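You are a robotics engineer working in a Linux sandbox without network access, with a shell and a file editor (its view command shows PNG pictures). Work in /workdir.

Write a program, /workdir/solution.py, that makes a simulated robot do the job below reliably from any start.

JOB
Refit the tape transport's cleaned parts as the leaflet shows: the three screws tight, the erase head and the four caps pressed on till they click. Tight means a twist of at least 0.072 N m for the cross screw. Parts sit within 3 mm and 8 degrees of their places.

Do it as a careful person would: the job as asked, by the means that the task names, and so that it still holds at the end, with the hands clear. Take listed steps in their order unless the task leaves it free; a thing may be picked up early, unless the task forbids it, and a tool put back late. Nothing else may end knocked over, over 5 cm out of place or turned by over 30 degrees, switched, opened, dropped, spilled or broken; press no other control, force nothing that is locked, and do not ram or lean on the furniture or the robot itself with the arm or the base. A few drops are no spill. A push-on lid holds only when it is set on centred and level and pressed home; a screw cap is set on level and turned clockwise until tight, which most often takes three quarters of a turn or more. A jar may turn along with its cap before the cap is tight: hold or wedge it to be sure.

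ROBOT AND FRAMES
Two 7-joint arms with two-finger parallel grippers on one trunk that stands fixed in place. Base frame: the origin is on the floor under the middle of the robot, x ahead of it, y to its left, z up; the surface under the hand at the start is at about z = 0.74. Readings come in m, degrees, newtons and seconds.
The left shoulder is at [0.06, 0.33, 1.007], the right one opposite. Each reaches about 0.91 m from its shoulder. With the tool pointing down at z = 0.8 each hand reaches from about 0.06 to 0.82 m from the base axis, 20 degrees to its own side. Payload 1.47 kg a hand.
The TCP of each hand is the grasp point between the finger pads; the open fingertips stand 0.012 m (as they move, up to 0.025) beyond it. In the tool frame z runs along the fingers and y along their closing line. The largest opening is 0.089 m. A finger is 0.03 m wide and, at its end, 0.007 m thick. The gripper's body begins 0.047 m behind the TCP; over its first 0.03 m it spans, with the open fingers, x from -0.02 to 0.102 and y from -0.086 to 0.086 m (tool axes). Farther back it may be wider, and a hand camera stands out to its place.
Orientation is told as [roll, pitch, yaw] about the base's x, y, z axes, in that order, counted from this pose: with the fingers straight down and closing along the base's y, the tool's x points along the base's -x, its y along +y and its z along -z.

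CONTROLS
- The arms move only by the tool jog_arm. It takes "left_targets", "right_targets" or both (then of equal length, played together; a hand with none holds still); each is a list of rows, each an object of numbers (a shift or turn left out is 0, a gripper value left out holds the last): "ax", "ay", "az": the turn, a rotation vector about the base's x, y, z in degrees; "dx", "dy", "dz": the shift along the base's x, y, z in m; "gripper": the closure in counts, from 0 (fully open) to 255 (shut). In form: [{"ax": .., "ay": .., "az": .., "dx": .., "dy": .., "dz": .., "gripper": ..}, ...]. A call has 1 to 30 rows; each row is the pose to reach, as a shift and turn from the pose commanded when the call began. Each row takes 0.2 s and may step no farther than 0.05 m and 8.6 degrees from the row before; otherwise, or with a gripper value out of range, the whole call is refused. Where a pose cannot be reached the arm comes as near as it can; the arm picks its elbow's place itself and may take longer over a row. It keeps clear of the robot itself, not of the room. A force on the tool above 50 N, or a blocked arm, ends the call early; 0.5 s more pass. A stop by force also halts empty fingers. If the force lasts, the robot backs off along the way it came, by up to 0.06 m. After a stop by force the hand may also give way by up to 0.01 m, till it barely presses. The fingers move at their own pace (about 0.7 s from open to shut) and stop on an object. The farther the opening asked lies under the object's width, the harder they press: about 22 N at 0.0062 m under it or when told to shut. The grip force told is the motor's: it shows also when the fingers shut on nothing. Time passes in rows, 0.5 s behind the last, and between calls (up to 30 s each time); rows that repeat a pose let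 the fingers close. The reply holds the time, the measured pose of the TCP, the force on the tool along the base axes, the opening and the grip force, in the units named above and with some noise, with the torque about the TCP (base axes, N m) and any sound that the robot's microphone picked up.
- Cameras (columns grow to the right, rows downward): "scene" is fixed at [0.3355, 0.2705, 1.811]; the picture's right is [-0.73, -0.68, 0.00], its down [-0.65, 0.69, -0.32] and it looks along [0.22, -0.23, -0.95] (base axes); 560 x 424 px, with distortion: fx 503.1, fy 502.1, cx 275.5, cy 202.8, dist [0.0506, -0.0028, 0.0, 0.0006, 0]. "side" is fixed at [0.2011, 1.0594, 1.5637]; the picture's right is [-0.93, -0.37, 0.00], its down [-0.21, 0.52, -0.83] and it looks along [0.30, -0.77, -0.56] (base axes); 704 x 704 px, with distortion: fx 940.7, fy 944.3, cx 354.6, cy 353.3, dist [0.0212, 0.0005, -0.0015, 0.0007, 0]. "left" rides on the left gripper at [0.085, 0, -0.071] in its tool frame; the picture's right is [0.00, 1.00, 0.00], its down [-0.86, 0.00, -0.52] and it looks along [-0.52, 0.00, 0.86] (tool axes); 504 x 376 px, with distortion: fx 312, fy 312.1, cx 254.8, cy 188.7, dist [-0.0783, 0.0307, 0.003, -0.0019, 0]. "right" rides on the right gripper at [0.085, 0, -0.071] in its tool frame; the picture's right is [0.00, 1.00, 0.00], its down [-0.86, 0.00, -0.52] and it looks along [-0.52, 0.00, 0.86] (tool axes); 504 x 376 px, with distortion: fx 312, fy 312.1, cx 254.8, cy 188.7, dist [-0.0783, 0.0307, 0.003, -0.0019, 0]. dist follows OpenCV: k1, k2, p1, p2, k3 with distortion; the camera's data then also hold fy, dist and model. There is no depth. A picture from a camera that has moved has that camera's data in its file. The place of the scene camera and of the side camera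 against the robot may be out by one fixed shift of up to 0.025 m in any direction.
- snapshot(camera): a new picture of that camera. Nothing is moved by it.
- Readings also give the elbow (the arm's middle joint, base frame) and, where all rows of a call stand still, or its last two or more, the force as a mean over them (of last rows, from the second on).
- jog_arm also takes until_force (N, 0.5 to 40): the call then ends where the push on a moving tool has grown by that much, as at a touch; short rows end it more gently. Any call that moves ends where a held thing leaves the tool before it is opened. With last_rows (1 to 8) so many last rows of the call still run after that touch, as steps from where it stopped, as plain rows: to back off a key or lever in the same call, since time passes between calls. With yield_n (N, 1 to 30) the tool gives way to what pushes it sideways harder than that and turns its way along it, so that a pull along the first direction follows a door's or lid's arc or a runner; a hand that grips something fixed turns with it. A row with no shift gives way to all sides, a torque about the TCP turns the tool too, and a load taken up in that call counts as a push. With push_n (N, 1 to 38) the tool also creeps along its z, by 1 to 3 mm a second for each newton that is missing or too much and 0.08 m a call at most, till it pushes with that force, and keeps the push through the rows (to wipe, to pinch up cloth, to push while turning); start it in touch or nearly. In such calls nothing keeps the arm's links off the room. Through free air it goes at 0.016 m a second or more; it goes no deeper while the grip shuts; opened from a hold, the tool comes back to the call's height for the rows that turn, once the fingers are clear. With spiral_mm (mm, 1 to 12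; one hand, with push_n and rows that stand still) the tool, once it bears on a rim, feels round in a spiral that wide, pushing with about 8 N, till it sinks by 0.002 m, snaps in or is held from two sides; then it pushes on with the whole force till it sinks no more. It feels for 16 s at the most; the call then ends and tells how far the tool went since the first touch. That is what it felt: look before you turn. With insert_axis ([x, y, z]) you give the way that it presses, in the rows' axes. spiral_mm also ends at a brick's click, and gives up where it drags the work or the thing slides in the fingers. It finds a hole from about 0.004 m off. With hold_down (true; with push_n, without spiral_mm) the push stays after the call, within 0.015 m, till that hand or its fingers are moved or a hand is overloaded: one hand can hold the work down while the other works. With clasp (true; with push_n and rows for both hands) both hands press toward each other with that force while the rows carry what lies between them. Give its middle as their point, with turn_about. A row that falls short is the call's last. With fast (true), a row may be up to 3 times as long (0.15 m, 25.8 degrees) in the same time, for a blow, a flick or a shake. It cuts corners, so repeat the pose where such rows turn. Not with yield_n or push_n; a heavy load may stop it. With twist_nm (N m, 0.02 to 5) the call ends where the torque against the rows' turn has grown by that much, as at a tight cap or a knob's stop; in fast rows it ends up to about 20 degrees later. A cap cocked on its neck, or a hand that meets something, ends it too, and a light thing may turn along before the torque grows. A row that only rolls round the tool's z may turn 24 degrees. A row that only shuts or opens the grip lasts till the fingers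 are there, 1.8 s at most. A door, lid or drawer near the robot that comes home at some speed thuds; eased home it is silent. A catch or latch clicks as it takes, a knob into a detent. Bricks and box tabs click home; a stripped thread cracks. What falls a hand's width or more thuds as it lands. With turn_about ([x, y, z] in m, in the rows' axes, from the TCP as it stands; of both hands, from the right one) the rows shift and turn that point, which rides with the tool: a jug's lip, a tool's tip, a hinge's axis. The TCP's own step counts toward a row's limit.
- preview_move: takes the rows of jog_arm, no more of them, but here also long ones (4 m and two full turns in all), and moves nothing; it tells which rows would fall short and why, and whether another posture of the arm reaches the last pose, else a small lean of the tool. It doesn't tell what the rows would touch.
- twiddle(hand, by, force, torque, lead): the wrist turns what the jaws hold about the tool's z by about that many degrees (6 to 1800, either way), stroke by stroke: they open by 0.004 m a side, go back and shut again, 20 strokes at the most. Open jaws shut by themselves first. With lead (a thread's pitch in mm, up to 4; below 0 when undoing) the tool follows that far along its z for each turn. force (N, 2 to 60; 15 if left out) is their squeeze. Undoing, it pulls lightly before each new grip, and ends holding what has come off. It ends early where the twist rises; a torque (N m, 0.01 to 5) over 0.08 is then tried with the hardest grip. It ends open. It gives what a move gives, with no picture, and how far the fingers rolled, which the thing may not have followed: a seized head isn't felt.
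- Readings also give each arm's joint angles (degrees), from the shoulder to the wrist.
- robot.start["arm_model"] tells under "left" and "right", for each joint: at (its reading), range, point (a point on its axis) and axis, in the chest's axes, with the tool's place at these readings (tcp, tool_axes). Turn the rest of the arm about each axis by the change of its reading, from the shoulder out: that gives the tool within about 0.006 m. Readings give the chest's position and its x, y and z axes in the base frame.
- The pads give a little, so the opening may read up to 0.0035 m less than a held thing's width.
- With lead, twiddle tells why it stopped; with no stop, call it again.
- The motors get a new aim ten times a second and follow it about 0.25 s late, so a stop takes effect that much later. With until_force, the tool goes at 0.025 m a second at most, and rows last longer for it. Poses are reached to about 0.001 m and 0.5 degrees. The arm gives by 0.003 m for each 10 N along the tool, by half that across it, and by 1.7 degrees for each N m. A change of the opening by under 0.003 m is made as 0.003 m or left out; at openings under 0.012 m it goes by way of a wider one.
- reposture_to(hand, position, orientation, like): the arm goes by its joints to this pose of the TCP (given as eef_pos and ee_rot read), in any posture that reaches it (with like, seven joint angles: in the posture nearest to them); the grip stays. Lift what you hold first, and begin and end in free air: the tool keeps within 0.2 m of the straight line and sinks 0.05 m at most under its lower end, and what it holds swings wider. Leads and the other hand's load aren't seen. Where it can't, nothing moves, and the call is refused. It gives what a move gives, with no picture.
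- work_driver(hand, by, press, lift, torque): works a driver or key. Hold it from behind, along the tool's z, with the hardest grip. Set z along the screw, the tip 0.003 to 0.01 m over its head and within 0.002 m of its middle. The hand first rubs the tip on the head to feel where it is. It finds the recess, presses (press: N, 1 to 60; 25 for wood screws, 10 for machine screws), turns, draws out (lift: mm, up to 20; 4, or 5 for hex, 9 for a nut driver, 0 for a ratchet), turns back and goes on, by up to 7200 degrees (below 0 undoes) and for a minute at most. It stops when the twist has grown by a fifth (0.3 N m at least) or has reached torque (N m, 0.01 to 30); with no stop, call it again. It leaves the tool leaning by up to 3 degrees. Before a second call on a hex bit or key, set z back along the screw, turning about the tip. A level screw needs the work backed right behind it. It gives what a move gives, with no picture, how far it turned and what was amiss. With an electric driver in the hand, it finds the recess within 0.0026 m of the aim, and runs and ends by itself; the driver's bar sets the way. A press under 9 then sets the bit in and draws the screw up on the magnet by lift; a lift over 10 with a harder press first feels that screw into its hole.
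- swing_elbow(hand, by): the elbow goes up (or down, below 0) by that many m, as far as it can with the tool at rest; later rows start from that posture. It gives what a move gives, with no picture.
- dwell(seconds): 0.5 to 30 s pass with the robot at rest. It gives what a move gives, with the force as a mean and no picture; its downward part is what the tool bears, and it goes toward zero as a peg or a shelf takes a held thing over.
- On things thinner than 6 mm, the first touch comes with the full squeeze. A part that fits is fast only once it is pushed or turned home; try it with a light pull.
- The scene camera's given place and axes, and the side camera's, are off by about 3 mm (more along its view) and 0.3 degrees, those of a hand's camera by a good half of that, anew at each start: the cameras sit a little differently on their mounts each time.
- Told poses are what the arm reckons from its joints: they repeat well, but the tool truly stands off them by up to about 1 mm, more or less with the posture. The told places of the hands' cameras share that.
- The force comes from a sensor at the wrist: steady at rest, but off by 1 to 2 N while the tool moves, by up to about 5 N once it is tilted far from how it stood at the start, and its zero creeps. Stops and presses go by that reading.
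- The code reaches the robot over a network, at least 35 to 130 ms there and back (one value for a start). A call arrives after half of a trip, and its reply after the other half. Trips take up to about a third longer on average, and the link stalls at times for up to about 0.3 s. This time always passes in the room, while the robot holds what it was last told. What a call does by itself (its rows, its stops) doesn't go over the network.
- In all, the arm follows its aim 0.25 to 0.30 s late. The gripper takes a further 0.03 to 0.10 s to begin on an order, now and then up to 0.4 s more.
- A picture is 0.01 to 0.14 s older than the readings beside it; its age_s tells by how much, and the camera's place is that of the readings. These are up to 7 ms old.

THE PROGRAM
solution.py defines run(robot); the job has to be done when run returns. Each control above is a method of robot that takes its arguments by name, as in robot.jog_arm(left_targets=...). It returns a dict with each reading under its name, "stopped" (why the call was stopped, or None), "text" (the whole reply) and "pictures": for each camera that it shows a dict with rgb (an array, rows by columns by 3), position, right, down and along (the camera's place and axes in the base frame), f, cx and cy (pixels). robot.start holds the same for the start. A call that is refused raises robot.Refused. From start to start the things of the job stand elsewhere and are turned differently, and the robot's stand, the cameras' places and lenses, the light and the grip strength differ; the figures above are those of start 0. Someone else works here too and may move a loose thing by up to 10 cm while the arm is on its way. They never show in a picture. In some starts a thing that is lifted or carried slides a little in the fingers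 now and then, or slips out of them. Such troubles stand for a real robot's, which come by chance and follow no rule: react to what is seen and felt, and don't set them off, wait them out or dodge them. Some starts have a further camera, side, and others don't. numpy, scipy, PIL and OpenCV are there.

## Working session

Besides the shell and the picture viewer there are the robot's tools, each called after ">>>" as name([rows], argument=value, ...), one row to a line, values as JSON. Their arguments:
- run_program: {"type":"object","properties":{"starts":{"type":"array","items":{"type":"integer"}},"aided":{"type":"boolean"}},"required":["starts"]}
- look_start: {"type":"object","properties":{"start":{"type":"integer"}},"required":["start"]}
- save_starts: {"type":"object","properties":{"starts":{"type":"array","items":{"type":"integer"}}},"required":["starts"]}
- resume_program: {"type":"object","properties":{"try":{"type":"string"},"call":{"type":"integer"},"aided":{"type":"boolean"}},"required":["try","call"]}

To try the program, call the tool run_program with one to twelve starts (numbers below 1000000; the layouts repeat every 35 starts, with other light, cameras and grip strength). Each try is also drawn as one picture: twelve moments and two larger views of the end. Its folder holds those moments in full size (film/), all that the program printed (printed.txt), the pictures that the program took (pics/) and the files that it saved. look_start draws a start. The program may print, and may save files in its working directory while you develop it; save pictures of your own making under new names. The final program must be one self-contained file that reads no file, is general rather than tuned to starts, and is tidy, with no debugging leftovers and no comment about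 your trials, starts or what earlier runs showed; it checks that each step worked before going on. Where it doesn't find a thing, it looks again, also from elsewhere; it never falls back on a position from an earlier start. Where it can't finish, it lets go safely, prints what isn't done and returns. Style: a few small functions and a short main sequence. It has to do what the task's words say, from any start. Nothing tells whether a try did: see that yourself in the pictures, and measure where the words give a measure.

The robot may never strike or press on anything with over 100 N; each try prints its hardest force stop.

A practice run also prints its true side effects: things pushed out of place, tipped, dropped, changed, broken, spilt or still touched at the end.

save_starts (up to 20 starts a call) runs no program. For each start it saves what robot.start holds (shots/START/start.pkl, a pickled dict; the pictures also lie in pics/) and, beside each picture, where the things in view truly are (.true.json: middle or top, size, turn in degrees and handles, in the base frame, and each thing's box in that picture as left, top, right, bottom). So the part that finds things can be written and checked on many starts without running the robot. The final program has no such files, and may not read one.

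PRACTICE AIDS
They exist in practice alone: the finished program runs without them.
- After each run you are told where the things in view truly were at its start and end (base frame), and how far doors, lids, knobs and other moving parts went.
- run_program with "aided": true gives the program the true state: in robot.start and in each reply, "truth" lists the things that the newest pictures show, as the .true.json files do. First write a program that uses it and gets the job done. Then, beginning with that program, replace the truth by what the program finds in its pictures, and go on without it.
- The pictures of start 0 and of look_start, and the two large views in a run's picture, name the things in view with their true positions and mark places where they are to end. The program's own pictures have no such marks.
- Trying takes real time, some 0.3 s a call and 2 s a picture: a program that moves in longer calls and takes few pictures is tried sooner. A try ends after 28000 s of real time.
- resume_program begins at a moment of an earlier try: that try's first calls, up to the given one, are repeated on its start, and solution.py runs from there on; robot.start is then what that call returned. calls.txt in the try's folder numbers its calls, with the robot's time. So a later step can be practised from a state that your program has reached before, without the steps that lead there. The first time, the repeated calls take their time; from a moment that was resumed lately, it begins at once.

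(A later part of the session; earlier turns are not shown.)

>>> run_program(starts=[0,12,4,15,1,3,7,9,6,20,5,13])

```text
start 0: the program ran to its end; ended at 1121 s after 668 calls; force stops 0; side effects: mech driver is still touched; picture: runs/026_start0/film.png
truly, at the start (base frame, m): tape transport chassis middle [0.617, -0.059, 0.781], turned -69.0 degrees; thrust washer middle [0.613, 0.13, 0.756], turned -90.0 degrees; supply reel table middle [0.703, 0.13, 0.759], turned -90.0 degrees; thrust washer middle [0.613, 0.19, 0.756], turned -90.0 degrees; take-up reel table middle [0.735, 0.245, 0.759], turned -172.0 degrees; idler wheel middle [0.605, 0.317, 0.754], turned -103.0 degrees; pinch roller middle [0.555, 0.257, 0.758], turned -121.0 degrees; guide roller middle [0.496, 0.17, 0.759], turned 86.0 degrees; guide roller middle [0.533, 0.14, 0.759], turned -141.0 degrees; guide roller middle [0.49, 0.273, 0.759], turned 42.0 degrees; head drum middle [0.596, 0.424, 0.746], turned 125.0 degrees; audio head middle [0.784, -0.156, 0.756], turned -55.0 degrees; retaining cap middle [0.684, -0.458, 0.753], turned 41.0 degrees; retaining cap middle [0.752, -0.434, 0.753], turned -28.0 degrees; retaining cap middle [0.645, -0.337, 0.753], turned 158.0 degrees; retaining cap middle [0.603, -0.504, 0.745], turned -23.0 degrees
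truly, at the end (base frame, m): tape transport chassis middle [0.617, -0.059, 0.781], turned -69.0 degrees; thrust washer middle [0.613, 0.13, 0.756], turned -90.0 degrees; supply reel table middle [0.703, 0.13, 0.759], turned -90.0 degrees; thrust washer middle [0.613, 0.19, 0.756], turned -90.0 degrees; take-up reel table middle [0.735, 0.245, 0.759], turned -172.0 degrees; idler wheel middle [0.605, 0.317, 0.754], turned -103.0 degrees; pinch roller middle [0.555, 0.257, 0.758], turned -121.0 degrees; guide roller middle [0.496, 0.17, 0.759], turned 86.0 degrees; guide roller middle [0.533, 0.14, 0.759], turned -141.0 degrees; guide roller middle [0.49, 0.273, 0.759], turned 42.0 degrees; head drum middle [0.649, -0.025, 0.802], turned 111.0 degrees; audio head middle [0.688, -0.083, 0.802], turned -69.0 degrees; retaining cap middle [0.684, -0.458, 0.753], turned 41.0 degrees; retaining cap middle [0.752, -0.434, 0.753], turned -28.0 degrees; retaining cap middle [0.645, -0.337, 0.753], turned 158.0 degrees; erase head middle [0.78, -0.392, 0.749], turned -74.0 degrees
failed: no hand can get at the screw
failed: no hand can get at the screw
time up

start 12: the program ran to its end; ended at 971 s after 631 calls; force stops 0; side effects: mech screw2 is still touched; picture: runs/026_start12/film.png
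truly, at the start (base frame, m): tape transport chassis middle [0.564, -0.001, 0.781], turned 90.0 degrees; thrust washer middle [0.613, 0.18, 0.756], turned -90.0 degrees; supply reel table middle [0.703, 0.062, 0.759], turned -36.0 degrees; thrust washer middle [0.613, 0.24, 0.756], turned -90.0 degrees; take-up reel table middle [0.671, 0.388, 0.759], turned 135.0 degrees; idler wheel middle [0.559, 0.471, 0.746], turned 14.0 degrees; pinch roller middle [0.572, 0.359, 0.758], turned 85.0 degrees; guide roller middle [0.402, 0.134, 0.751], turned 16.0 degrees; guide roller middle [0.435, 0.095, 0.751], turned 110.0 degrees; guide roller middle [0.353, 0.296, 0.751], turned -9.0 degrees; head drum middle [0.576, 0.302, 0.754], turned 100.0 degrees; audio head middle [0.741, -0.185, 0.764], turned 115.0 degrees; retaining cap middle [0.779, -0.455, 0.745], turned 149.0 degrees; retaining cap middle [0.762, -0.238, 0.753], turned 105.0 degrees; retaining cap middle [0.774, -0.409, 0.745], turned -105.0 degrees; retaining cap middle [0.665, -0.168, 0.753], turned -27.0 degrees
truly, at the end (base frame, m): tape transport chassis middle [0.564, -0.001, 0.781], turned 90.0 degrees; thrust washer middle [0.613, 0.18, 0.756], turned -90.0 degrees; supply reel table middle [0.703, 0.062, 0.759], turned -36.0 degrees; thrust washer middle [0.613, 0.24, 0.756], turned -90.0 degrees; take-up reel table middle [0.671, 0.388, 0.759], turned 135.0 degrees; idler wheel middle [0.559, 0.471, 0.746], turned 14.0 degrees; pinch roller middle [0.572, 0.359, 0.758], turned 85.0 degrees; guide roller middle [0.402, 0.134, 0.751], turned 16.0 degrees; guide roller middle [0.435, 0.095, 0.751], turned 110.0 degrees; guide roller middle [0.353, 0.296, 0.751], turned -9.0 degrees; head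 drum middle [0.522, -0.021, 0.802], turned 90.0 degrees; audio head middle [0.506, 0.048, 0.802], turned 90.0 degrees; retaining cap middle [0.779, -0.455, 0.745], turned 149.0 degrees; retaining cap middle [0.762, -0.238, 0.753], turned 105.0 degrees; retaining cap middle [0.774, -0.409, 0.745], turned -105.0 degrees; retaining cap middle [0.665, -0.168, 0.753], turned -27.0 degrees
failed: the left drum screw does not go in
time up

start 4: the program ran to its end; ended at 956 s after 533 calls; force stops 0; side effects: mech driver is still touched; picture: runs/026_start4/film.png
truly, at the start (base frame, m): tape transport chassis middle [0.663, -0.06, 0.781], turned -90.0 degrees; thrust washer middle [0.613, 0.13, 0.756], turned -90.0 degrees; supply reel table middle [0.6, 0.4, 0.751], turned 170.0 degrees; thrust washer middle [0.613, 0.19, 0.756], turned -90.0 degrees; take-up reel table middle [0.707, 0.173, 0.759], turned -103.0 degrees; idler wheel middle [0.633, 0.282, 0.754], turned -99.0 degrees; pinch roller middle [0.578, 0.32, 0.758], turned 57.0 degrees; guide roller middle [0.406, 0.288, 0.751], turned -109.0 degrees; guide roller middle [0.502, 0.332, 0.759], turned -97.0 degrees; guide roller middle [0.464, -0.037, 0.751], turned 86.0 degrees; head drum middle [0.706, 0.268, 0.754], turned -124.0 degrees; audio head middle [0.668, -0.397, 0.764], turned 118.0 degrees; retaining cap middle [0.778, -0.345, 0.745], turned 119.0 degrees; retaining cap middle [0.771, -0.292, 0.745], turned 52.0 degrees; retaining cap middle [0.78, -0.397, 0.745], turned 29.0 degrees; retaining cap middle [0.608, -0.205, 0.753], turned -28.0 degrees
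truly, at the end (base frame, m): tape transport chassis middle [0.63, -0.062, 0.781], turned -88.0 degrees; thrust washer middle [0.613, 0.13, 0.756], turned -90.0 degrees; supply reel table middle [0.6, 0.4, 0.751], turned 170.0 degrees; thrust washer middle [0.613, 0.19, 0.756], turned -90.0 degrees; take-up reel table middle [0.707, 0.173, 0.759], turned -103.0 degrees; idler wheel middle [0.633, 0.282, 0.754], turned -99.0 degrees; pinch roller middle [0.578, 0.32, 0.758], turned 57.0 degrees; guide roller middle [0.406, 0.288, 0.751], turned -109.0 degrees; guide roller middle [0.502, 0.332, 0.759], turned -97.0 degrees; guide roller middle [0.464, -0.037, 0.751], turned 86.0 degrees; head drum middle [0.671, -0.04, 0.802], turned -87.0 degrees; audio head middle [0.69, -0.108, 0.802], turned -87.0 degrees; retaining cap middle [0.778, -0.345, 0.745], turned 119.0 degrees; retaining cap middle [0.771, -0.292, 0.745], turned 52.0 degrees; retaining cap middle [0.78, -0.397, 0.745], turned 29.0 degrees; retaining cap middle [0.608, -0.205, 0.753], turned -28.0 degrees
time up

start 15: the program ran to its end; ended at 11 s after 6 calls; force stops 0; side effects: none; picture: runs/026_start15/film.png
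truly, at the start (base frame, m): tape transport chassis middle [0.592, 0.036, 0.781], turned -180.0 degrees; thrust washer middle [0.613, 0.23, 0.756], turned -90.0 degrees; supply reel table middle [0.553, 0.204, 0.759], turned 18.0 degrees; thrust washer middle [0.613, 0.29, 0.756], turned -90.0 degrees; take-up reel table middle [0.638, 0.353, 0.759], turned -48.0 degrees; idler wheel middle [0.634, 0.522, 0.746], turned -89.0 degrees; pinch roller middle [0.653, 0.171, 0.758], turned 20.0 degrees; guide roller middle [0.469, 0.315, 0.747], turned 83.0 degrees; guide roller middle [0.486, 0.242, 0.759], turned 58.0 degrees; guide roller middle [0.469, 0.185, 0.751], turned 0.0 degrees; head drum middle [0.556, 0.497, 0.75], turned -63.0 degrees; audio head middle [0.769, -0.015, 0.763], turned -163.0 degrees; retaining cap middle [0.781, -0.327, 0.745], turned 95.0 degrees; retaining cap middle [0.78, -0.226, 0.745], turned -15.0 degrees; retaining cap middle [0.67, -0.081, 0.753], turned -13.0 degrees; retaining cap middle [0.769, -0.086, 0.747], turned -90.0 degrees
truly, at the end (base frame, m): tape transport chassis middle [0.592, 0.036, 0.781], turned -180.0 degrees; thrust washer middle [0.613, 0.23, 0.756], turned -90.0 degrees; supply reel table middle [0.553, 0.204, 0.759], turned 18.0 degrees; thrust washer middle [0.613, 0.29, 0.756], turned -90.0 degrees; take-up reel table middle [0.638, 0.353, 0.759], turned -48.0 degrees; idler wheel middle [0.634, 0.522, 0.746], turned -89.0 degrees; pinch roller middle [0.653, 0.171, 0.758], turned 20.0 degrees; guide roller middle [0.469, 0.315, 0.747], turned 83.0 degrees; guide roller middle [0.486, 0.242, 0.759], turned 58.0 degrees; guide roller middle [0.469, 0.185, 0.751], turned 0.0 degrees; head drum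 middle [0.556, 0.497, 0.75], turned -63.0 degrees; audio head middle [0.769, -0.015, 0.763], turned -163.0 degrees; retaining cap middle [0.781, -0.327, 0.745], turned 95.0 degrees; retaining cap middle [0.78, -0.226, 0.745], turned -15.0 degrees; retaining cap middle [0.67, -0.081, 0.753], turned -13.0 degrees; retaining cap middle [0.769, -0.086, 0.747], turned -90.0 degrees
CRASH

start 1: the program ran to its end; ended at 853 s after 522 calls; force stops 0; side effects: mech screw1 is still touched; picture: runs/026_start1/film.png
truly, at the start (base frame, m): tape transport chassis middle [0.72, -0.118, 0.781], turned 96.0 degrees; thrust washer middle [0.663, 0.08, 0.756], turned -90.0 degrees; supply reel table middle [0.728, 0.134, 0.759], turned 110.0 degrees; thrust washer middle [0.663, 0.14, 0.756], turned -90.0 degrees; take-up reel table middle [0.707, 0.374, 0.751], turned 150.0 degrees; idler wheel middle [0.713, 0.203, 0.754], turned 171.0 degrees; pinch roller middle [0.606, 0.14, 0.758], turned -116.0 degrees; guide roller middle [0.36, 0.08, 0.751], turned 160.0 degrees; guide roller middle [0.537, -0.073, 0.759], turned 140.0 degrees; guide roller middle [0.576, -0.062, 0.759], turned 138.0 degrees; head drum middle [0.637, 0.241, 0.754], turned -79.0 degrees; audio head middle [0.825, -0.524, 0.761], turned -30.0 degrees; retaining cap middle [0.679, -0.444, 0.753], turned -83.0 degrees; retaining cap middle [0.784, -0.44, 0.753], turned 92.0 degrees; retaining cap middle [0.724, -0.517, 0.753], turned -70.0 degrees; retaining cap middle [0.673, -0.413, 0.753], turned -74.0 degrees
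truly, at the end (base frame, m): tape transport chassis middle [0.721, -0.119, 0.781], turned 96.0 degrees; thrust washer middle [0.664, 0.079, 0.756], turned -90.0 degrees; supply reel table middle [0.729, 0.133, 0.759], turned 110.0 degrees; thrust washer middle [0.664, 0.139, 0.756], turned -90.0 degrees; take-up reel table middle [0.707, 0.374, 0.751], turned 150.0 degrees; idler wheel middle [0.714, 0.202, 0.754], turned 171.0 degrees; pinch roller middle [0.607, 0.139, 0.758], turned -116.0 degrees; guide roller middle [0.36, 0.08, 0.751], turned 160.0 degrees; guide roller middle [0.538, -0.074, 0.759], turned 140.0 degrees; guide roller middle [0.577, -0.063, 0.759], turned 138.0 degrees; head drum middle [0.681, -0.144, 0.802], turned 85.0 degrees; audio head middle [0.658, -0.077, 0.802], turned 96.0 degrees; retaining cap middle [0.68, -0.445, 0.753], turned -83.0 degrees; retaining cap middle [0.785, -0.441, 0.753], turned 92.0 degrees; retaining cap middle [0.725, -0.518, 0.753], turned -70.0 degrees; retaining cap middle [0.674, -0.414, 0.753], turned -74.0 degrees
time up

start 3: the program ran to its end; ended at 1080 s after 632 calls; force stops 0; side effects: mech erase is still touched; picture: runs/026_start3/film.png
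truly, at the start (base frame, m): tape transport chassis middle [0.644, 0.005, 0.781], turned 2.0 degrees; thrust washer middle [0.613, 0.18, 0.756], turned -90.0 degrees; supply reel table middle [0.692, 0.176, 0.759], turned -135.0 degrees; thrust washer middle [0.613, 0.24, 0.756], turned -90.0 degrees; take-up reel table middle [0.703, 0.275, 0.759], turned -90.0 degrees; idler wheel middle [0.556, 0.44, 0.746], turned -81.0 degrees; pinch roller middle [0.627, 0.307, 0.758], turned 39.0 degrees; guide roller middle [0.466, -0.01, 0.751], turned 52.0 degrees; guide roller middle [0.525, 0.385, 0.759], turned -180.0 degrees; guide roller middle [0.503, 0.324, 0.759], turned -84.0 degrees; head drum middle [0.73, 0.385, 0.754], turned -63.0 degrees; audio head middle [0.604, -0.277, 0.764], turned -77.0 degrees; retaining cap middle [0.779, -0.235, 0.745], turned 109.0 degrees; retaining cap middle [0.751, -0.377, 0.753], turned 9.0 degrees; retaining cap middle [0.607, -0.456, 0.745], turned 90.0 degrees; retaining cap middle [0.582, -0.115, 0.753], turned -30.0 degrees
truly, at the end (base frame, m): tape transport chassis middle [0.636, 0.007, 0.781], turned 3.0 degrees; thrust washer middle [0.613, 0.18, 0.756], turned -90.0 degrees; supply reel table middle [0.692, 0.176, 0.759], turned -135.0 degrees; thrust washer middle [0.613, 0.24, 0.756], turned -90.0 degrees; take-up reel table middle [0.703, 0.275, 0.759], turned -90.0 degrees; idler wheel middle [0.556, 0.44, 0.746], turned -81.0 degrees; pinch roller middle [0.627, 0.307, 0.758], turned 39.0 degrees; guide roller middle [0.466, -0.01, 0.751], turned 52.0 degrees; guide roller middle [0.525, 0.385, 0.759], turned -180.0 degrees; guide roller middle [0.503, 0.324, 0.759], turned -84.0 degrees; head drum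 middle [0.614, 0.048, 0.802], turned 8.0 degrees; audio head middle [0.681, 0.068, 0.802], turned 3.0 degrees; retaining cap middle [0.779, -0.235, 0.745], turned 109.0 degrees; retaining cap middle [0.751, -0.377, 0.753], turned 9.0 degrees; retaining cap middle [0.607, -0.456, 0.745], turned 90.0 degrees; erase head middle [0.538, 0.058, 0.796], turned -176.0 degrees
failed: the right arm stopped: it fell short
failed: no hand can get at the screw
failed: no hand can get at the screw
time up

start 7: the program ran to its end; ended at 1038 s after 572 calls; force stops 0; side effects: none; picture: runs/026_start7/film.png
truly, at the start (base frame, m): tape transport chassis middle [0.663, -0.16, 0.781], turned -90.0 degrees; thrust washer middle [0.613, 0.03, 0.756], turned -90.0 degrees; supply reel table middle [0.703, 0.03, 0.759], turned -90.0 degrees; thrust washer middle [0.613, 0.09, 0.756], turned -90.0 degrees; take-up reel table middle [0.684, 0.098, 0.759], turned 87.0 degrees; idler wheel middle [0.703, 0.287, 0.746], turned 171.0 degrees; pinch roller middle [0.57, -0.009, 0.758], turned 64.0 degrees; guide roller middle [0.5, -0.142, 0.759], turned -14.0 degrees; guide roller middle [0.471, 0.052, 0.747], turned -103.0 degrees; guide roller middle [0.485, -0.019, 0.759], turned 33.0 degrees; head drum middle [0.585, 0.259, 0.754], turned 136.0 degrees; audio head middle [0.673, -0.34, 0.764], turned 33.0 degrees; retaining cap middle [0.59, -0.534, 0.753], turned -14.0 degrees; retaining cap middle [0.707, -0.397, 0.753], turned -159.0 degrees; retaining cap middle [0.575, -0.319, 0.753], turned -9.0 degrees; retaining cap middle [0.697, -0.603, 0.747], turned -1.0 degrees
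truly, at the end (base frame, m): tape transport chassis middle [0.663, -0.16, 0.781], turned -90.0 degrees; thrust washer middle [0.613, 0.03, 0.756], turned -90.0 degrees; supply reel table middle [0.703, 0.03, 0.759], turned -90.0 degrees; thrust washer middle [0.613, 0.09, 0.756], turned -90.0 degrees; take-up reel table middle [0.684, 0.098, 0.759], turned 87.0 degrees; idler wheel middle [0.703, 0.287, 0.746], turned 171.0 degrees; pinch roller middle [0.57, -0.009, 0.758], turned 64.0 degrees; guide roller middle [0.5, -0.142, 0.759], turned -14.0 degrees; guide roller middle [0.471, 0.052, 0.747], turned -103.0 degrees; guide roller middle [0.485, -0.019, 0.759], turned 33.0 degrees; head drum middle [0.706, -0.14, 0.802], turned -90.0 degrees; audio head middle [0.722, -0.207, 0.802], turned -90.0 degrees; retaining cap middle [0.59, -0.534, 0.753], turned -14.0 degrees; retaining cap middle [0.707, -0.397, 0.753], turned -159.0 degrees; retaining cap middle [0.575, -0.319, 0.753], turned -9.0 degrees; retaining cap middle [0.697, -0.603, 0.747], turned -1.0 degrees
failed: no hand can get at the screw
failed: no hand can get at the erase head
time up

start 9: the program ran to its end; ended at 971 s after 571 calls; force stops 0; side effects: mech erase is still touched; picture: runs/026_start9/film.png
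truly, at the start (base frame, m): tape transport chassis middle [0.663, -0.11, 0.781], turned -90.0 degrees; thrust washer middle [0.613, 0.08, 0.756], turned -90.0 degrees; supply reel table middle [0.726, 0.068, 0.759], turned -49.0 degrees; thrust washer middle [0.613, 0.14, 0.756], turned -90.0 degrees; take-up reel table middle [0.724, 0.159, 0.759], turned -13.0 degrees; idler wheel middle [0.599, 0.34, 0.746], turned -87.0 degrees; pinch roller middle [0.625, 0.198, 0.758], turned 174.0 degrees; guide roller middle [0.41, -0.021, 0.751], turned -103.0 degrees; guide roller middle [0.466, 0.069, 0.751], turned 112.0 degrees; guide roller middle [0.419, -0.072, 0.751], turned 107.0 degrees; head drum middle [0.716, 0.315, 0.754], turned 23.0 degrees; audio head middle [0.776, -0.406, 0.761], turned 40.0 degrees; retaining cap middle [0.659, -0.262, 0.753], turned 50.0 degrees; retaining cap middle [0.548, -0.142, 0.753], turned 69.0 degrees; retaining cap middle [0.677, -0.375, 0.753], turned -19.0 degrees; retaining cap middle [0.78, -0.47, 0.747], turned -112.0 degrees
truly, at the end (base frame, m): tape transport chassis middle [0.663, -0.11, 0.781], turned -90.0 degrees; thrust washer middle [0.613, 0.08, 0.756], turned -90.0 degrees; supply reel table middle [0.726, 0.068, 0.759], turned -49.0 degrees; thrust washer middle [0.613, 0.14, 0.756], turned -90.0 degrees; take-up reel table middle [0.724, 0.159, 0.759], turned -13.0 degrees; idler wheel middle [0.599, 0.34, 0.746], turned -87.0 degrees; pinch roller middle [0.625, 0.198, 0.758], turned 174.0 degrees; guide roller middle [0.41, -0.021, 0.751], turned -103.0 degrees; guide roller middle [0.466, 0.069, 0.751], turned 112.0 degrees; guide roller middle [0.419, -0.072, 0.751], turned 107.0 degrees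; head drum middle [0.706, -0.09, 0.802], turned -89.0 degrees; audio head middle [0.722, -0.157, 0.802], turned -89.0 degrees; retaining cap middle [0.659, -0.262, 0.753], turned 50.0 degrees; retaining cap middle [0.548, -0.142, 0.753], turned 69.0 degrees; retaining cap middle [0.677, -0.375, 0.753], turned -19.0 degrees; retaining cap middle [0.78, -0.47, 0.747], turned -112.0 degrees
time up

start 6: the program ran to its end; ended at 1014 s after 574 calls; force stops 0; side effects: mech guide0 is still touched; picture: runs/026_start6/film.png
truly, at the start (base frame, m): tape transport chassis middle [0.556, -0.13, 0.781], turned -164.0 degrees; thrust washer middle [0.613, 0.03, 0.756], turned -90.0 degrees; supply reel table middle [0.74, 0.099, 0.759], turned 93.0 degrees; thrust washer middle [0.613, 0.09, 0.756], turned -90.0 degrees; take-up reel table middle [0.722, 0.284, 0.756], turned -145.0 degrees; idler wheel middle [0.707, 0.166, 0.754], turned -116.0 degrees; pinch roller middle [0.649, 0.129, 0.758], turned -154.0 degrees; guide roller middle [0.492, 0.05, 0.759], turned 173.0 degrees; guide roller middle [0.468, 0.09, 0.751], turned -99.0 degrees; guide roller middle [0.465, 0.015, 0.751], turned -133.0 degrees; head drum middle [0.618, 0.326, 0.746], turned 130.0 degrees; audio head middle [0.694, -0.386, 0.764], turned 29.0 degrees; retaining cap middle [0.737, -0.227, 0.753], turned -110.0 degrees; retaining cap middle [0.778, -0.586, 0.745], turned 168.0 degrees; retaining cap middle [0.704, -0.343, 0.753], turned -112.0 degrees; retaining cap middle [0.776, -0.348, 0.745], turned -90.0 degrees
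truly, at the end (base frame, m): tape transport chassis middle [0.556, -0.13, 0.781], turned -164.0 degrees; thrust washer middle [0.613, 0.03, 0.756], turned -90.0 degrees; supply reel table middle [0.74, 0.099, 0.759], turned 93.0 degrees; thrust washer middle [0.613, 0.09, 0.756], turned -90.0 degrees; take-up reel table middle [0.722, 0.285, 0.756], turned -145.0 degrees; idler wheel middle [0.707, 0.166, 0.754], turned -116.0 degrees; pinch roller middle [0.649, 0.129, 0.758], turned -154.0 degrees; guide roller middle [0.629, -0.122, 0.827], turned 144.0 degrees; guide roller middle [0.468, 0.09, 0.751], turned -99.0 degrees; guide roller middle [0.465, 0.015, 0.751], turned -133.0 degrees; head drum middle [0.587, -0.165, 0.802], turned 16.0 degrees; audio head middle [0.526, -0.199, 0.802], turned -163.0 degrees; retaining cap middle [0.737, -0.227, 0.753], turned -110.0 degrees; retaining cap middle [0.778, -0.586, 0.745], turned 168.0 degrees; retaining cap middle [0.704, -0.343, 0.753], turned -112.0 degrees; retaining cap middle [0.776, -0.348, 0.745], turned -90.0 degrees
failed: the audio head's screw does not go in
failed: no hand can get at the erase head
time up

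start 20: the program ran to its end; ended at 11 s after 6 calls; force stops 0; side effects: none; picture: runs/026_start20/film.png
truly, at the start (base frame, m): tape transport chassis middle [0.713, 0.04, 0.781], turned -90.0 degrees; thrust washer middle [0.663, 0.23, 0.756], turned -90.0 degrees; supply reel table middle [0.728, 0.241, 0.759], turned 66.0 degrees; thrust washer middle [0.663, 0.29, 0.756], turned -90.0 degrees; take-up reel table middle [0.779, 0.426, 0.759], turned 42.0 degrees; idler wheel middle [0.782, 0.329, 0.754], turned 49.0 degrees; pinch roller middle [0.625, 0.389, 0.758], turned -78.0 degrees; guide roller middle [0.475, 0.157, 0.751], turned -169.0 degrees; guide roller middle [0.536, -0.004, 0.759], turned -93.0 degrees; guide roller middle [0.513, 0.373, 0.751], turned 175.0 degrees; head drum middle [0.611, 0.523, 0.746], turned 52.0 degrees; audio head middle [0.649, -0.287, 0.764], turned -170.0 degrees; retaining cap middle [0.719, -0.263, 0.753], turned -169.0 degrees; retaining cap middle [0.644, -0.359, 0.753], turned -139.0 degrees; retaining cap middle [0.708, -0.208, 0.753], turned 17.0 degrees; retaining cap middle [0.682, -0.243, 0.753], turned -154.0 degrees
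truly, at the end (base frame, m): tape transport chassis middle [0.713, 0.04, 0.781], turned -90.0 degrees; thrust washer middle [0.663, 0.23, 0.756], turned -90.0 degrees; supply reel table middle [0.728, 0.241, 0.759], turned 66.0 degrees; thrust washer middle [0.663, 0.29, 0.756], turned -90.0 degrees; take-up reel table middle [0.779, 0.426, 0.759], turned 42.0 degrees; idler wheel middle [0.782, 0.329, 0.754], turned 49.0 degrees; pinch roller middle [0.625, 0.389, 0.758], turned -78.0 degrees; guide roller middle [0.475, 0.157, 0.751], turned -169.0 degrees; guide roller middle [0.536, -0.004, 0.759], turned -93.0 degrees; guide roller middle [0.513, 0.373, 0.751], turned 175.0 degrees; head drum middle [0.611, 0.523, 0.746], turned 52.0 degrees; audio head middle [0.649, -0.287, 0.764], turned -170.0 degrees; retaining cap middle [0.719, -0.263, 0.753], turned -169.0 degrees; retaining cap middle [0.644, -0.359, 0.753], turned -139.0 degrees; retaining cap middle [0.708, -0.208, 0.753], turned 17.0 degrees; retaining cap middle [0.682, -0.243, 0.753], turned -154.0 degrees
CRASH

start 5: the program ran to its end; ended at 1075 s after 645 calls; force stops 0; side effects: none; picture: runs/026_start5/film.png
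truly, at the start (base frame, m): tape transport chassis middle [0.631, -0.026, 0.781], turned 180.0 degrees; thrust washer middle [0.613, 0.23, 0.756], turned -90.0 degrees; supply reel table middle [0.733, 0.223, 0.759], turned -152.0 degrees; thrust washer middle [0.613, 0.29, 0.756], turned -90.0 degrees; take-up reel table middle [0.719, 0.34, 0.759], turned 41.0 degrees; idler wheel middle [0.623, 0.336, 0.754], turned -126.0 degrees; pinch roller middle [0.606, 0.518, 0.75], turned -41.0 degrees; guide roller middle [0.496, 0.183, 0.759], turned -44.0 degrees; guide roller middle [0.485, 0.259, 0.759], turned -57.0 degrees; guide roller middle [0.467, -0.006, 0.747], turned -86.0 degrees; head drum middle [0.626, 0.424, 0.754], turned 24.0 degrees; audio head middle [0.65, -0.217, 0.764], turned 63.0 degrees; retaining cap middle [0.75, -0.289, 0.753], turned -139.0 degrees; retaining cap middle [0.597, -0.4, 0.745], turned 47.0 degrees; retaining cap middle [0.577, -0.262, 0.753], turned 167.0 degrees; retaining cap middle [0.67, -0.153, 0.753], turned 32.0 degrees
truly, at the end (base frame, m): tape transport chassis middle [0.631, -0.026, 0.781], turned 180.0 degrees; thrust washer middle [0.613, 0.23, 0.756], turned -90.0 degrees; supply reel table middle [0.733, 0.223, 0.759], turned -152.0 degrees; thrust washer middle [0.613, 0.29, 0.756], turned -90.0 degrees; take-up reel table middle [0.719, 0.34, 0.759], turned 41.0 degrees; idler wheel middle [0.623, 0.336, 0.754], turned -126.0 degrees; pinch roller middle [0.606, 0.518, 0.75], turned -41.0 degrees; guide roller middle [0.496, 0.183, 0.759], turned -44.0 degrees; guide roller middle [0.485, 0.259, 0.759], turned -57.0 degrees; guide roller middle [0.467, -0.006, 0.747], turned -86.0 degrees; head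 drum middle [0.651, -0.068, 0.802], turned 0.0 degrees; audio head middle [0.583, -0.084, 0.802], turned -178.0 degrees; retaining cap middle [0.75, -0.289, 0.753], turned -139.0 degrees; retaining cap middle [0.597, -0.4, 0.745], turned 47.0 degrees; retaining cap middle [0.577, -0.262, 0.753], turned 167.0 degrees; retaining cap middle [0.67, -0.153, 0.753], turned 32.0 degrees
failed: the audio head's screw sits askew
time up

start 13: the program ran to its end; ended at 909 s after 559 calls; force stops 0; side effects: mech erase is still touched; picture: runs/026_start13/film.png
truly, at the start (base frame, m): tape transport chassis middle [0.583, -0.157, 0.781], turned 171.0 degrees; thrust washer middle [0.613, 0.08, 0.756], turned -90.0 degrees; supply reel table middle [0.666, 0.064, 0.759], turned 180.0 degrees; thrust washer middle [0.613, 0.14, 0.756], turned -90.0 degrees; take-up reel table middle [0.608, 0.211, 0.759], turned -55.0 degrees; idler wheel middle [0.562, 0.316, 0.754], turned -33.0 degrees; pinch roller middle [0.752, 0.271, 0.758], turned 80.0 degrees; guide roller middle [0.464, 0.025, 0.751], turned -131.0 degrees; guide roller middle [0.466, 0.127, 0.751], turned -143.0 degrees; guide roller middle [0.514, 0.062, 0.759], turned 81.0 degrees; head drum middle [0.668, 0.335, 0.751], turned -104.0 degrees; audio head middle [0.747, -0.214, 0.764], turned -122.0 degrees; retaining cap middle [0.742, -0.341, 0.753], turned -123.0 degrees; retaining cap middle [0.673, -0.295, 0.753], turned -95.0 degrees; retaining cap middle [0.648, -0.421, 0.753], turned -128.0 degrees; retaining cap middle [0.635, -0.507, 0.753], turned -55.0 degrees
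truly, at the end (base frame, m): tape transport chassis middle [0.583, -0.158, 0.781], turned 171.0 degrees; thrust washer middle [0.613, 0.08, 0.756], turned -90.0 degrees; supply reel table middle [0.666, 0.064, 0.759], turned 180.0 degrees; thrust washer middle [0.613, 0.14, 0.756], turned -90.0 degrees; take-up reel table middle [0.608, 0.211, 0.759], turned -55.0 degrees; idler wheel middle [0.562, 0.316, 0.754], turned -33.0 degrees; pinch roller middle [0.752, 0.271, 0.758], turned 80.0 degrees; guide roller middle [0.464, 0.025, 0.751], turned -131.0 degrees; guide roller middle [0.466, 0.127, 0.751], turned -143.0 degrees; guide roller middle [0.514, 0.062, 0.759], turned 81.0 degrees; head drum middle [0.596, -0.202, 0.802], turned 171.0 degrees; audio head middle [0.526, -0.207, 0.802], turned 169.0 degrees; retaining cap middle [0.743, -0.341, 0.753], turned -123.0 degrees; retaining cap middle [0.674, -0.295, 0.753], turned -95.0 degrees; retaining cap middle [0.649, -0.421, 0.753], turned -128.0 degrees; retaining cap middle [0.636, -0.507, 0.753], turned -55.0 degrees
time up
```

```bash
cd /workdir; grep -c . /tmp/top.txt; grep -i python /tmp/top.txt | head -5; for s in 0 12 4 15 1 3 7 9 6 20 5 13; do echo "== $s"; grep -E '!!|FAILED|CRASH|end; real' runs/026_start$s/log.txt | cut -c1-170; done
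```

```text
324
  440 root      20   0   33604  18260   5640 S   5.0   0.4   3:09.24 python3.13
 7071 agent     20   0  412112 100084  45936 S   5.0   2.5   0:00.78 python3.13
 7099 agent     20   0   18552  14728   8792 S   5.0   0.4   0:00.04 python3.13
 7050 agent     20   0  755936 375544  51156 R  77.6   9.2   0:09.10 python3.13
 7071 agent     20   0  524260 217052  50748 R  72.7   5.3   0:01.96 python3.13
== 0
  224.9 #138    !! Trouble the fingers did not find the screw 
  304.6 #185    !! Trouble no hand can get at the screw 
  351.7 #224   !! Trouble no hand can get at the screw 
  351.7 #224  STEP FAILED Trouble(Trouble('no hand can get at the screw'))
  703.7 #426    !! Trouble no hand can get at the screw 
  790.7 #474    !! Trouble no hand can get at the screw 
  975.0 #591    !! Trouble no hand can get at the screw 
 1022.5 #630   !! Trouble no hand can get at the screw 
 1022.5 #630  STEP FAILED Trouble(Trouble('no hand can get at the screw'))
 1121.3 #668    !! TimeUp  Traceback (most recent call last):
 1121.3 #668  end; real 2702 cpu 302
== 12
  358.1 #244    !! Trouble the left drum screw does not go in 
  558.5 #376    !! Trouble the left drum screw does not go in 
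  726.6 #483    !! Trouble the left drum screw does not go in 
  787.2 #527   !! Trouble the left drum screw does not go in 
  787.2 #527  STEP FAILED Trouble(Trouble('the left drum screw does not go in'))
  971.2 #631    !! TimeUp  Traceback (most recent call last):
  971.2 #631  end; real 2701 cpu 166
== 4
  955.7 #533     !! TimeUp  Traceback (most recent call last):
  955.7 #533  end; real 2705 cpu 169
== 15
   11.0 #6    CRASH Traceback (most recent call last):
   11.0 #6    end; real 19 cpu 1
== 1
  262.6 #169    !! Trouble the audio head does not go in 
  477.8 #304    !! Trouble the audio head's screw does not go in 
  658.9 #416    !! Trouble the audio head's screw does not go in 
  853.0 #522    !! TimeUp  Traceback (most recent call last):
  853.0 #522  end; real 2708 cpu 132
== 3
  103.0 #60    !! Trouble the right arm stopped: it fell short 
  103.0 #60   STEP FAILED Trouble('the right arm stopped: it fell short')
  107.1 #61      !! Trouble the right arm stopped: it fell short 
  310.4 #178    !! Trouble the right arm stopped: stopped in row 6 (right hand): the held thing left the tool; the commanded pose is now the measured one 
  503.8 #295    !! Trouble no hand can get at the screw 
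  582.3 #342    !! Trouble no hand can get at the screw 
  674.4 #395    !! Trouble no hand can get at the screw 
  721.1 #435   !! Trouble no hand can get at the screw 
  721.1 #435  STEP FAILED Trouble(Trouble('no hand can get at the screw'))
  759.4 #443    !! Trouble no hand can get at the screw 
  837.6 #491    !! Trouble no hand can get at the screw 
  914.3 #538    !! Trouble no hand can get at the screw 
  963.3 #577   !! Trouble no hand can get at the screw 
  963.3 #577  STEP FAILED Trouble(Trouble('no hand can get at the screw'))
 1080.1 #632    !! TimeUp  Traceback (most recent call last):
 1080.1 #632  end; real 2702 cpu 271
== 7
  439.9 #249    !! Trouble no hand can get at the screw 
  541.3 #302    !! Trouble no hand can get at the screw 
  630.0 #349    !! Trouble no hand can get at the screw 
  681.8 #389   !! Trouble no hand can get at the screw 
  681.8 #389  STEP FAILED Trouble(Trouble('no hand can get at the screw'))
  898.0 #486    !! Trouble the erase head is not on its seat 
  986.8 #533    !! Trouble no hand can get at the erase head 
 1037.3 #572   !! Trouble no hand can get at the erase head 
 1037.3 #572  STEP FAILED Trouble(Trouble('no hand can get at the erase head'))
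 1037.3 #572     !! TimeUp  Traceback (most recent call last):
 1037.3 #572  end; real 2726 cpu 244
== 9
  336.9 #208    !! Trouble the audio head's screw does not go in 
  590.2 #366    !! Trouble the left drum screw does not go in 
  970.5 #571    !! TimeUp  Traceback (most recent call last):
  970.5 #571  end; real 2703 cpu 152
== 6
  312.8 #178    !! Trouble the fingers did not find the screw 
  491.4 #293    !! Trouble the audio head's screw does not go in 
  558.4 #338   !! Trouble the audio head's screw does not go in 
  558.4 #338  STEP FAILED Trouble(Trouble("the audio head's screw does not go in"))
  731.4 #424    !! Trouble no hand can get at the erase head 
  815.4 #471    !! Trouble no hand can get at the erase head 
  901.9 #518    !! Trouble no hand can get at the erase head 
  953.2 #557   !! Trouble no hand can get at the erase head 
  953.2 #557  STEP FAILED Trouble(Trouble('no hand can get at the erase head'))
 1013.5 #574    !! TimeUp  Traceback (most recent call last):
 1013.5 #574  end; real 2702 cpu 211
== 20
   10.9 #6    CRASH Traceback (most recent call last):
   10.9 #6    end; real 17 cpu 1
== 5
  236.4 #138    !! Trouble the fingers did not find the screw 
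  407.6 #242   !! Trouble the audio head's screw sits askew 
  407.6 #242  STEP FAILED Trouble("the audio head's screw sits askew")
  638.6 #380    !! Trouble no hand can get at the screw 
 1019.4 #615    !! Trouble no screw is to be seen 
 1074.9 #645     !! TimeUp  Traceback (most recent call last):
 1074.9 #645  end; real 2700 cpu 228
== 13
  452.7 #272    !! Trouble the fingers met something beside the screw 
  649.4 #398    !! Trouble the right drum screw does not go in 
  908.6 #559    !! TimeUp  Traceback (most recent call last):
  908.6 #559  end; real 2706 cpu 153
```

```bash
cd /workdir; cat runs/026_start15/log.txt | cut -c1-200; cat runs/026_start15/moves.txt;  cat runs/026_start20/log.txt | tail -8| cut -c1-200; cat runs/026_start20/moves.txt
```

```text
    0.0 #0    variant driver
   11.0 #6    . R jog_ 6 {} [444.9, -301.7, 1027.3] F[0.0, -0.1, 0.0] T[0.02, -0.01, 0.0] w88.8/0.1 the right forearm leant on something, up to 23 N | stops so far: 1 | stopped in row 5 (right hand): 
   11.0 #6    CRASH Traceback (most recent call last):
  File "solution.py", line 1800, in _run
    _inner(robot)
    ~~~~~~^^^^^^^
  File "solution.py", line 1651, in run
    bench = set_up(robot)
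  File "solution.py", line 1097, in set_up
    arm.go(at(450, 330 * arm.sign, 1030) @ DOWN, FULL, step=0.045)
    ~~~~~~^^^^^^^^^^^^^^^^^^^^^^^^^^^^^^^^^^^^^^^^^^^^^^^^^^^^^^^^
  File "solution.py", line 901, in go
    self.move(between(self.aim, goal, step) + [goal] * 2, opening)
    ~~~~~~~~~^^^^^^^^^^^^^^^^^^^^^^^^^^^^^^^^^^^^^^^^^^^^^^^^^^^^^
  File "solution.py", line 897, in move
    raise Trouble(f"the {self.side} arm stopped: {stopped}")
<run_path>.Trouble: the right arm stopped: stopped in row 5 (right hand): the arm was blocked (forearm on something outside); the commanded pose is now the measured one

   11.0 #6    end; real 19 cpu 1
1.6 1 l jog_arm 5 [450.5, 330.0, 1029.8, 180.0, 0.0, 180.0] [56.6, -26.9, -46.9, 123.3, -19.9, 76.7, -162.2] [0.0, -0.2, 0.3] 0.0888 3
5.6 2 l reposture_to 0 [579.7, 330.2, 1029.9, -179.9, -0.1, -0.1] [4.4, 8.0, -4.8, 97.0, 0.6, 75.0, -0.6] [-0.3, -0.1, 0.3] 0.0888 9
6.8 3 l jog_arm 3 [579.7, 330.2, 1029.9, -179.9, -0.1, -0.1] [4.4, 8.0, -4.8, 97.0, 0.6, 75.0, -0.6] [-0.2, -0.1, 0.2] 0.0888 12
8.6 5 l jog_arm 5 [549.9, 450.3, 1030.4, -179.9, -0.1, -0.1] [-3.5, 5.0, -10.8, 100.7, 0.9, 74.3, -14.6] [0.0, -0.5, 0.2] 0.0888 16
11.0 6 r jog_arm 6 [444.9, -301.7, 1027.3, 180.0, 0.0, 180.0] [70.0, -33.5, -52.4, 123.8, -26.4, 79.4, -152.0] [0.0, -0.1, 0.0] 0.0888 19
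  File "solution.py", line 901, in go
    self.move(between(self.aim, goal, step) + [goal] * 2, opening)
    ~~~~~~~~~^^^^^^^^^^^^^^^^^^^^^^^^^^^^^^^^^^^^^^^^^^^^^^^^^^^^^
  File "solution.py", line 897, in move
    raise Trouble(f"the {self.side} arm stopped: {stopped}")
<run_path>.Trouble: the right arm stopped: stopped in row 3 (right hand): the arm was blocked (forearm on something outside); the commanded pose is now the measured one

   10.9 #6    end; real 17 cpu 1
1.8 1 l jog_arm 6 [450.2, 329.9, 1030.0, 180.0, 0.0, 180.0] [30.8, -19.4, -26.6, 123.8, -8.9, 73.8, -172.0] [0.1, -0.3, -0.5] 0.0888 3
6.0 2 l reposture_to 0 [580.0, 329.9, 1029.9, 180.0, 0.1, -0.0] [3.5, 8.2, -3.8, 96.6, 0.5, 75.3, -0.4] [0.4, -0.1, -0.2] 0.0888 9
7.2 3 l jog_arm 3 [579.8, 329.8, 1029.9, -179.9, 0.1, -0.1] [3.5, 8.2, -3.7, 96.7, 0.5, 75.4, -0.4] [0.2, -0.1, -0.2] 0.0888 11
9.0 5 l jog_arm 5 [549.8, 450.5, 1029.6, 180.0, 0.2, -0.1] [-4.5, 5.2, -9.8, 100.5, 0.8, 74.5, -14.5] [0.1, -0.3, -0.4] 0.0888 15
10.9 6 r jog_arm 5 [419.0, -268.2, 1070.4, -179.8, 0.0, -179.8] [73.2, -36.7, -46.0, 120.4, -25.6, 87.4, -145.3] [-0.1, 0.0, -0.4] 0.0888 17
```

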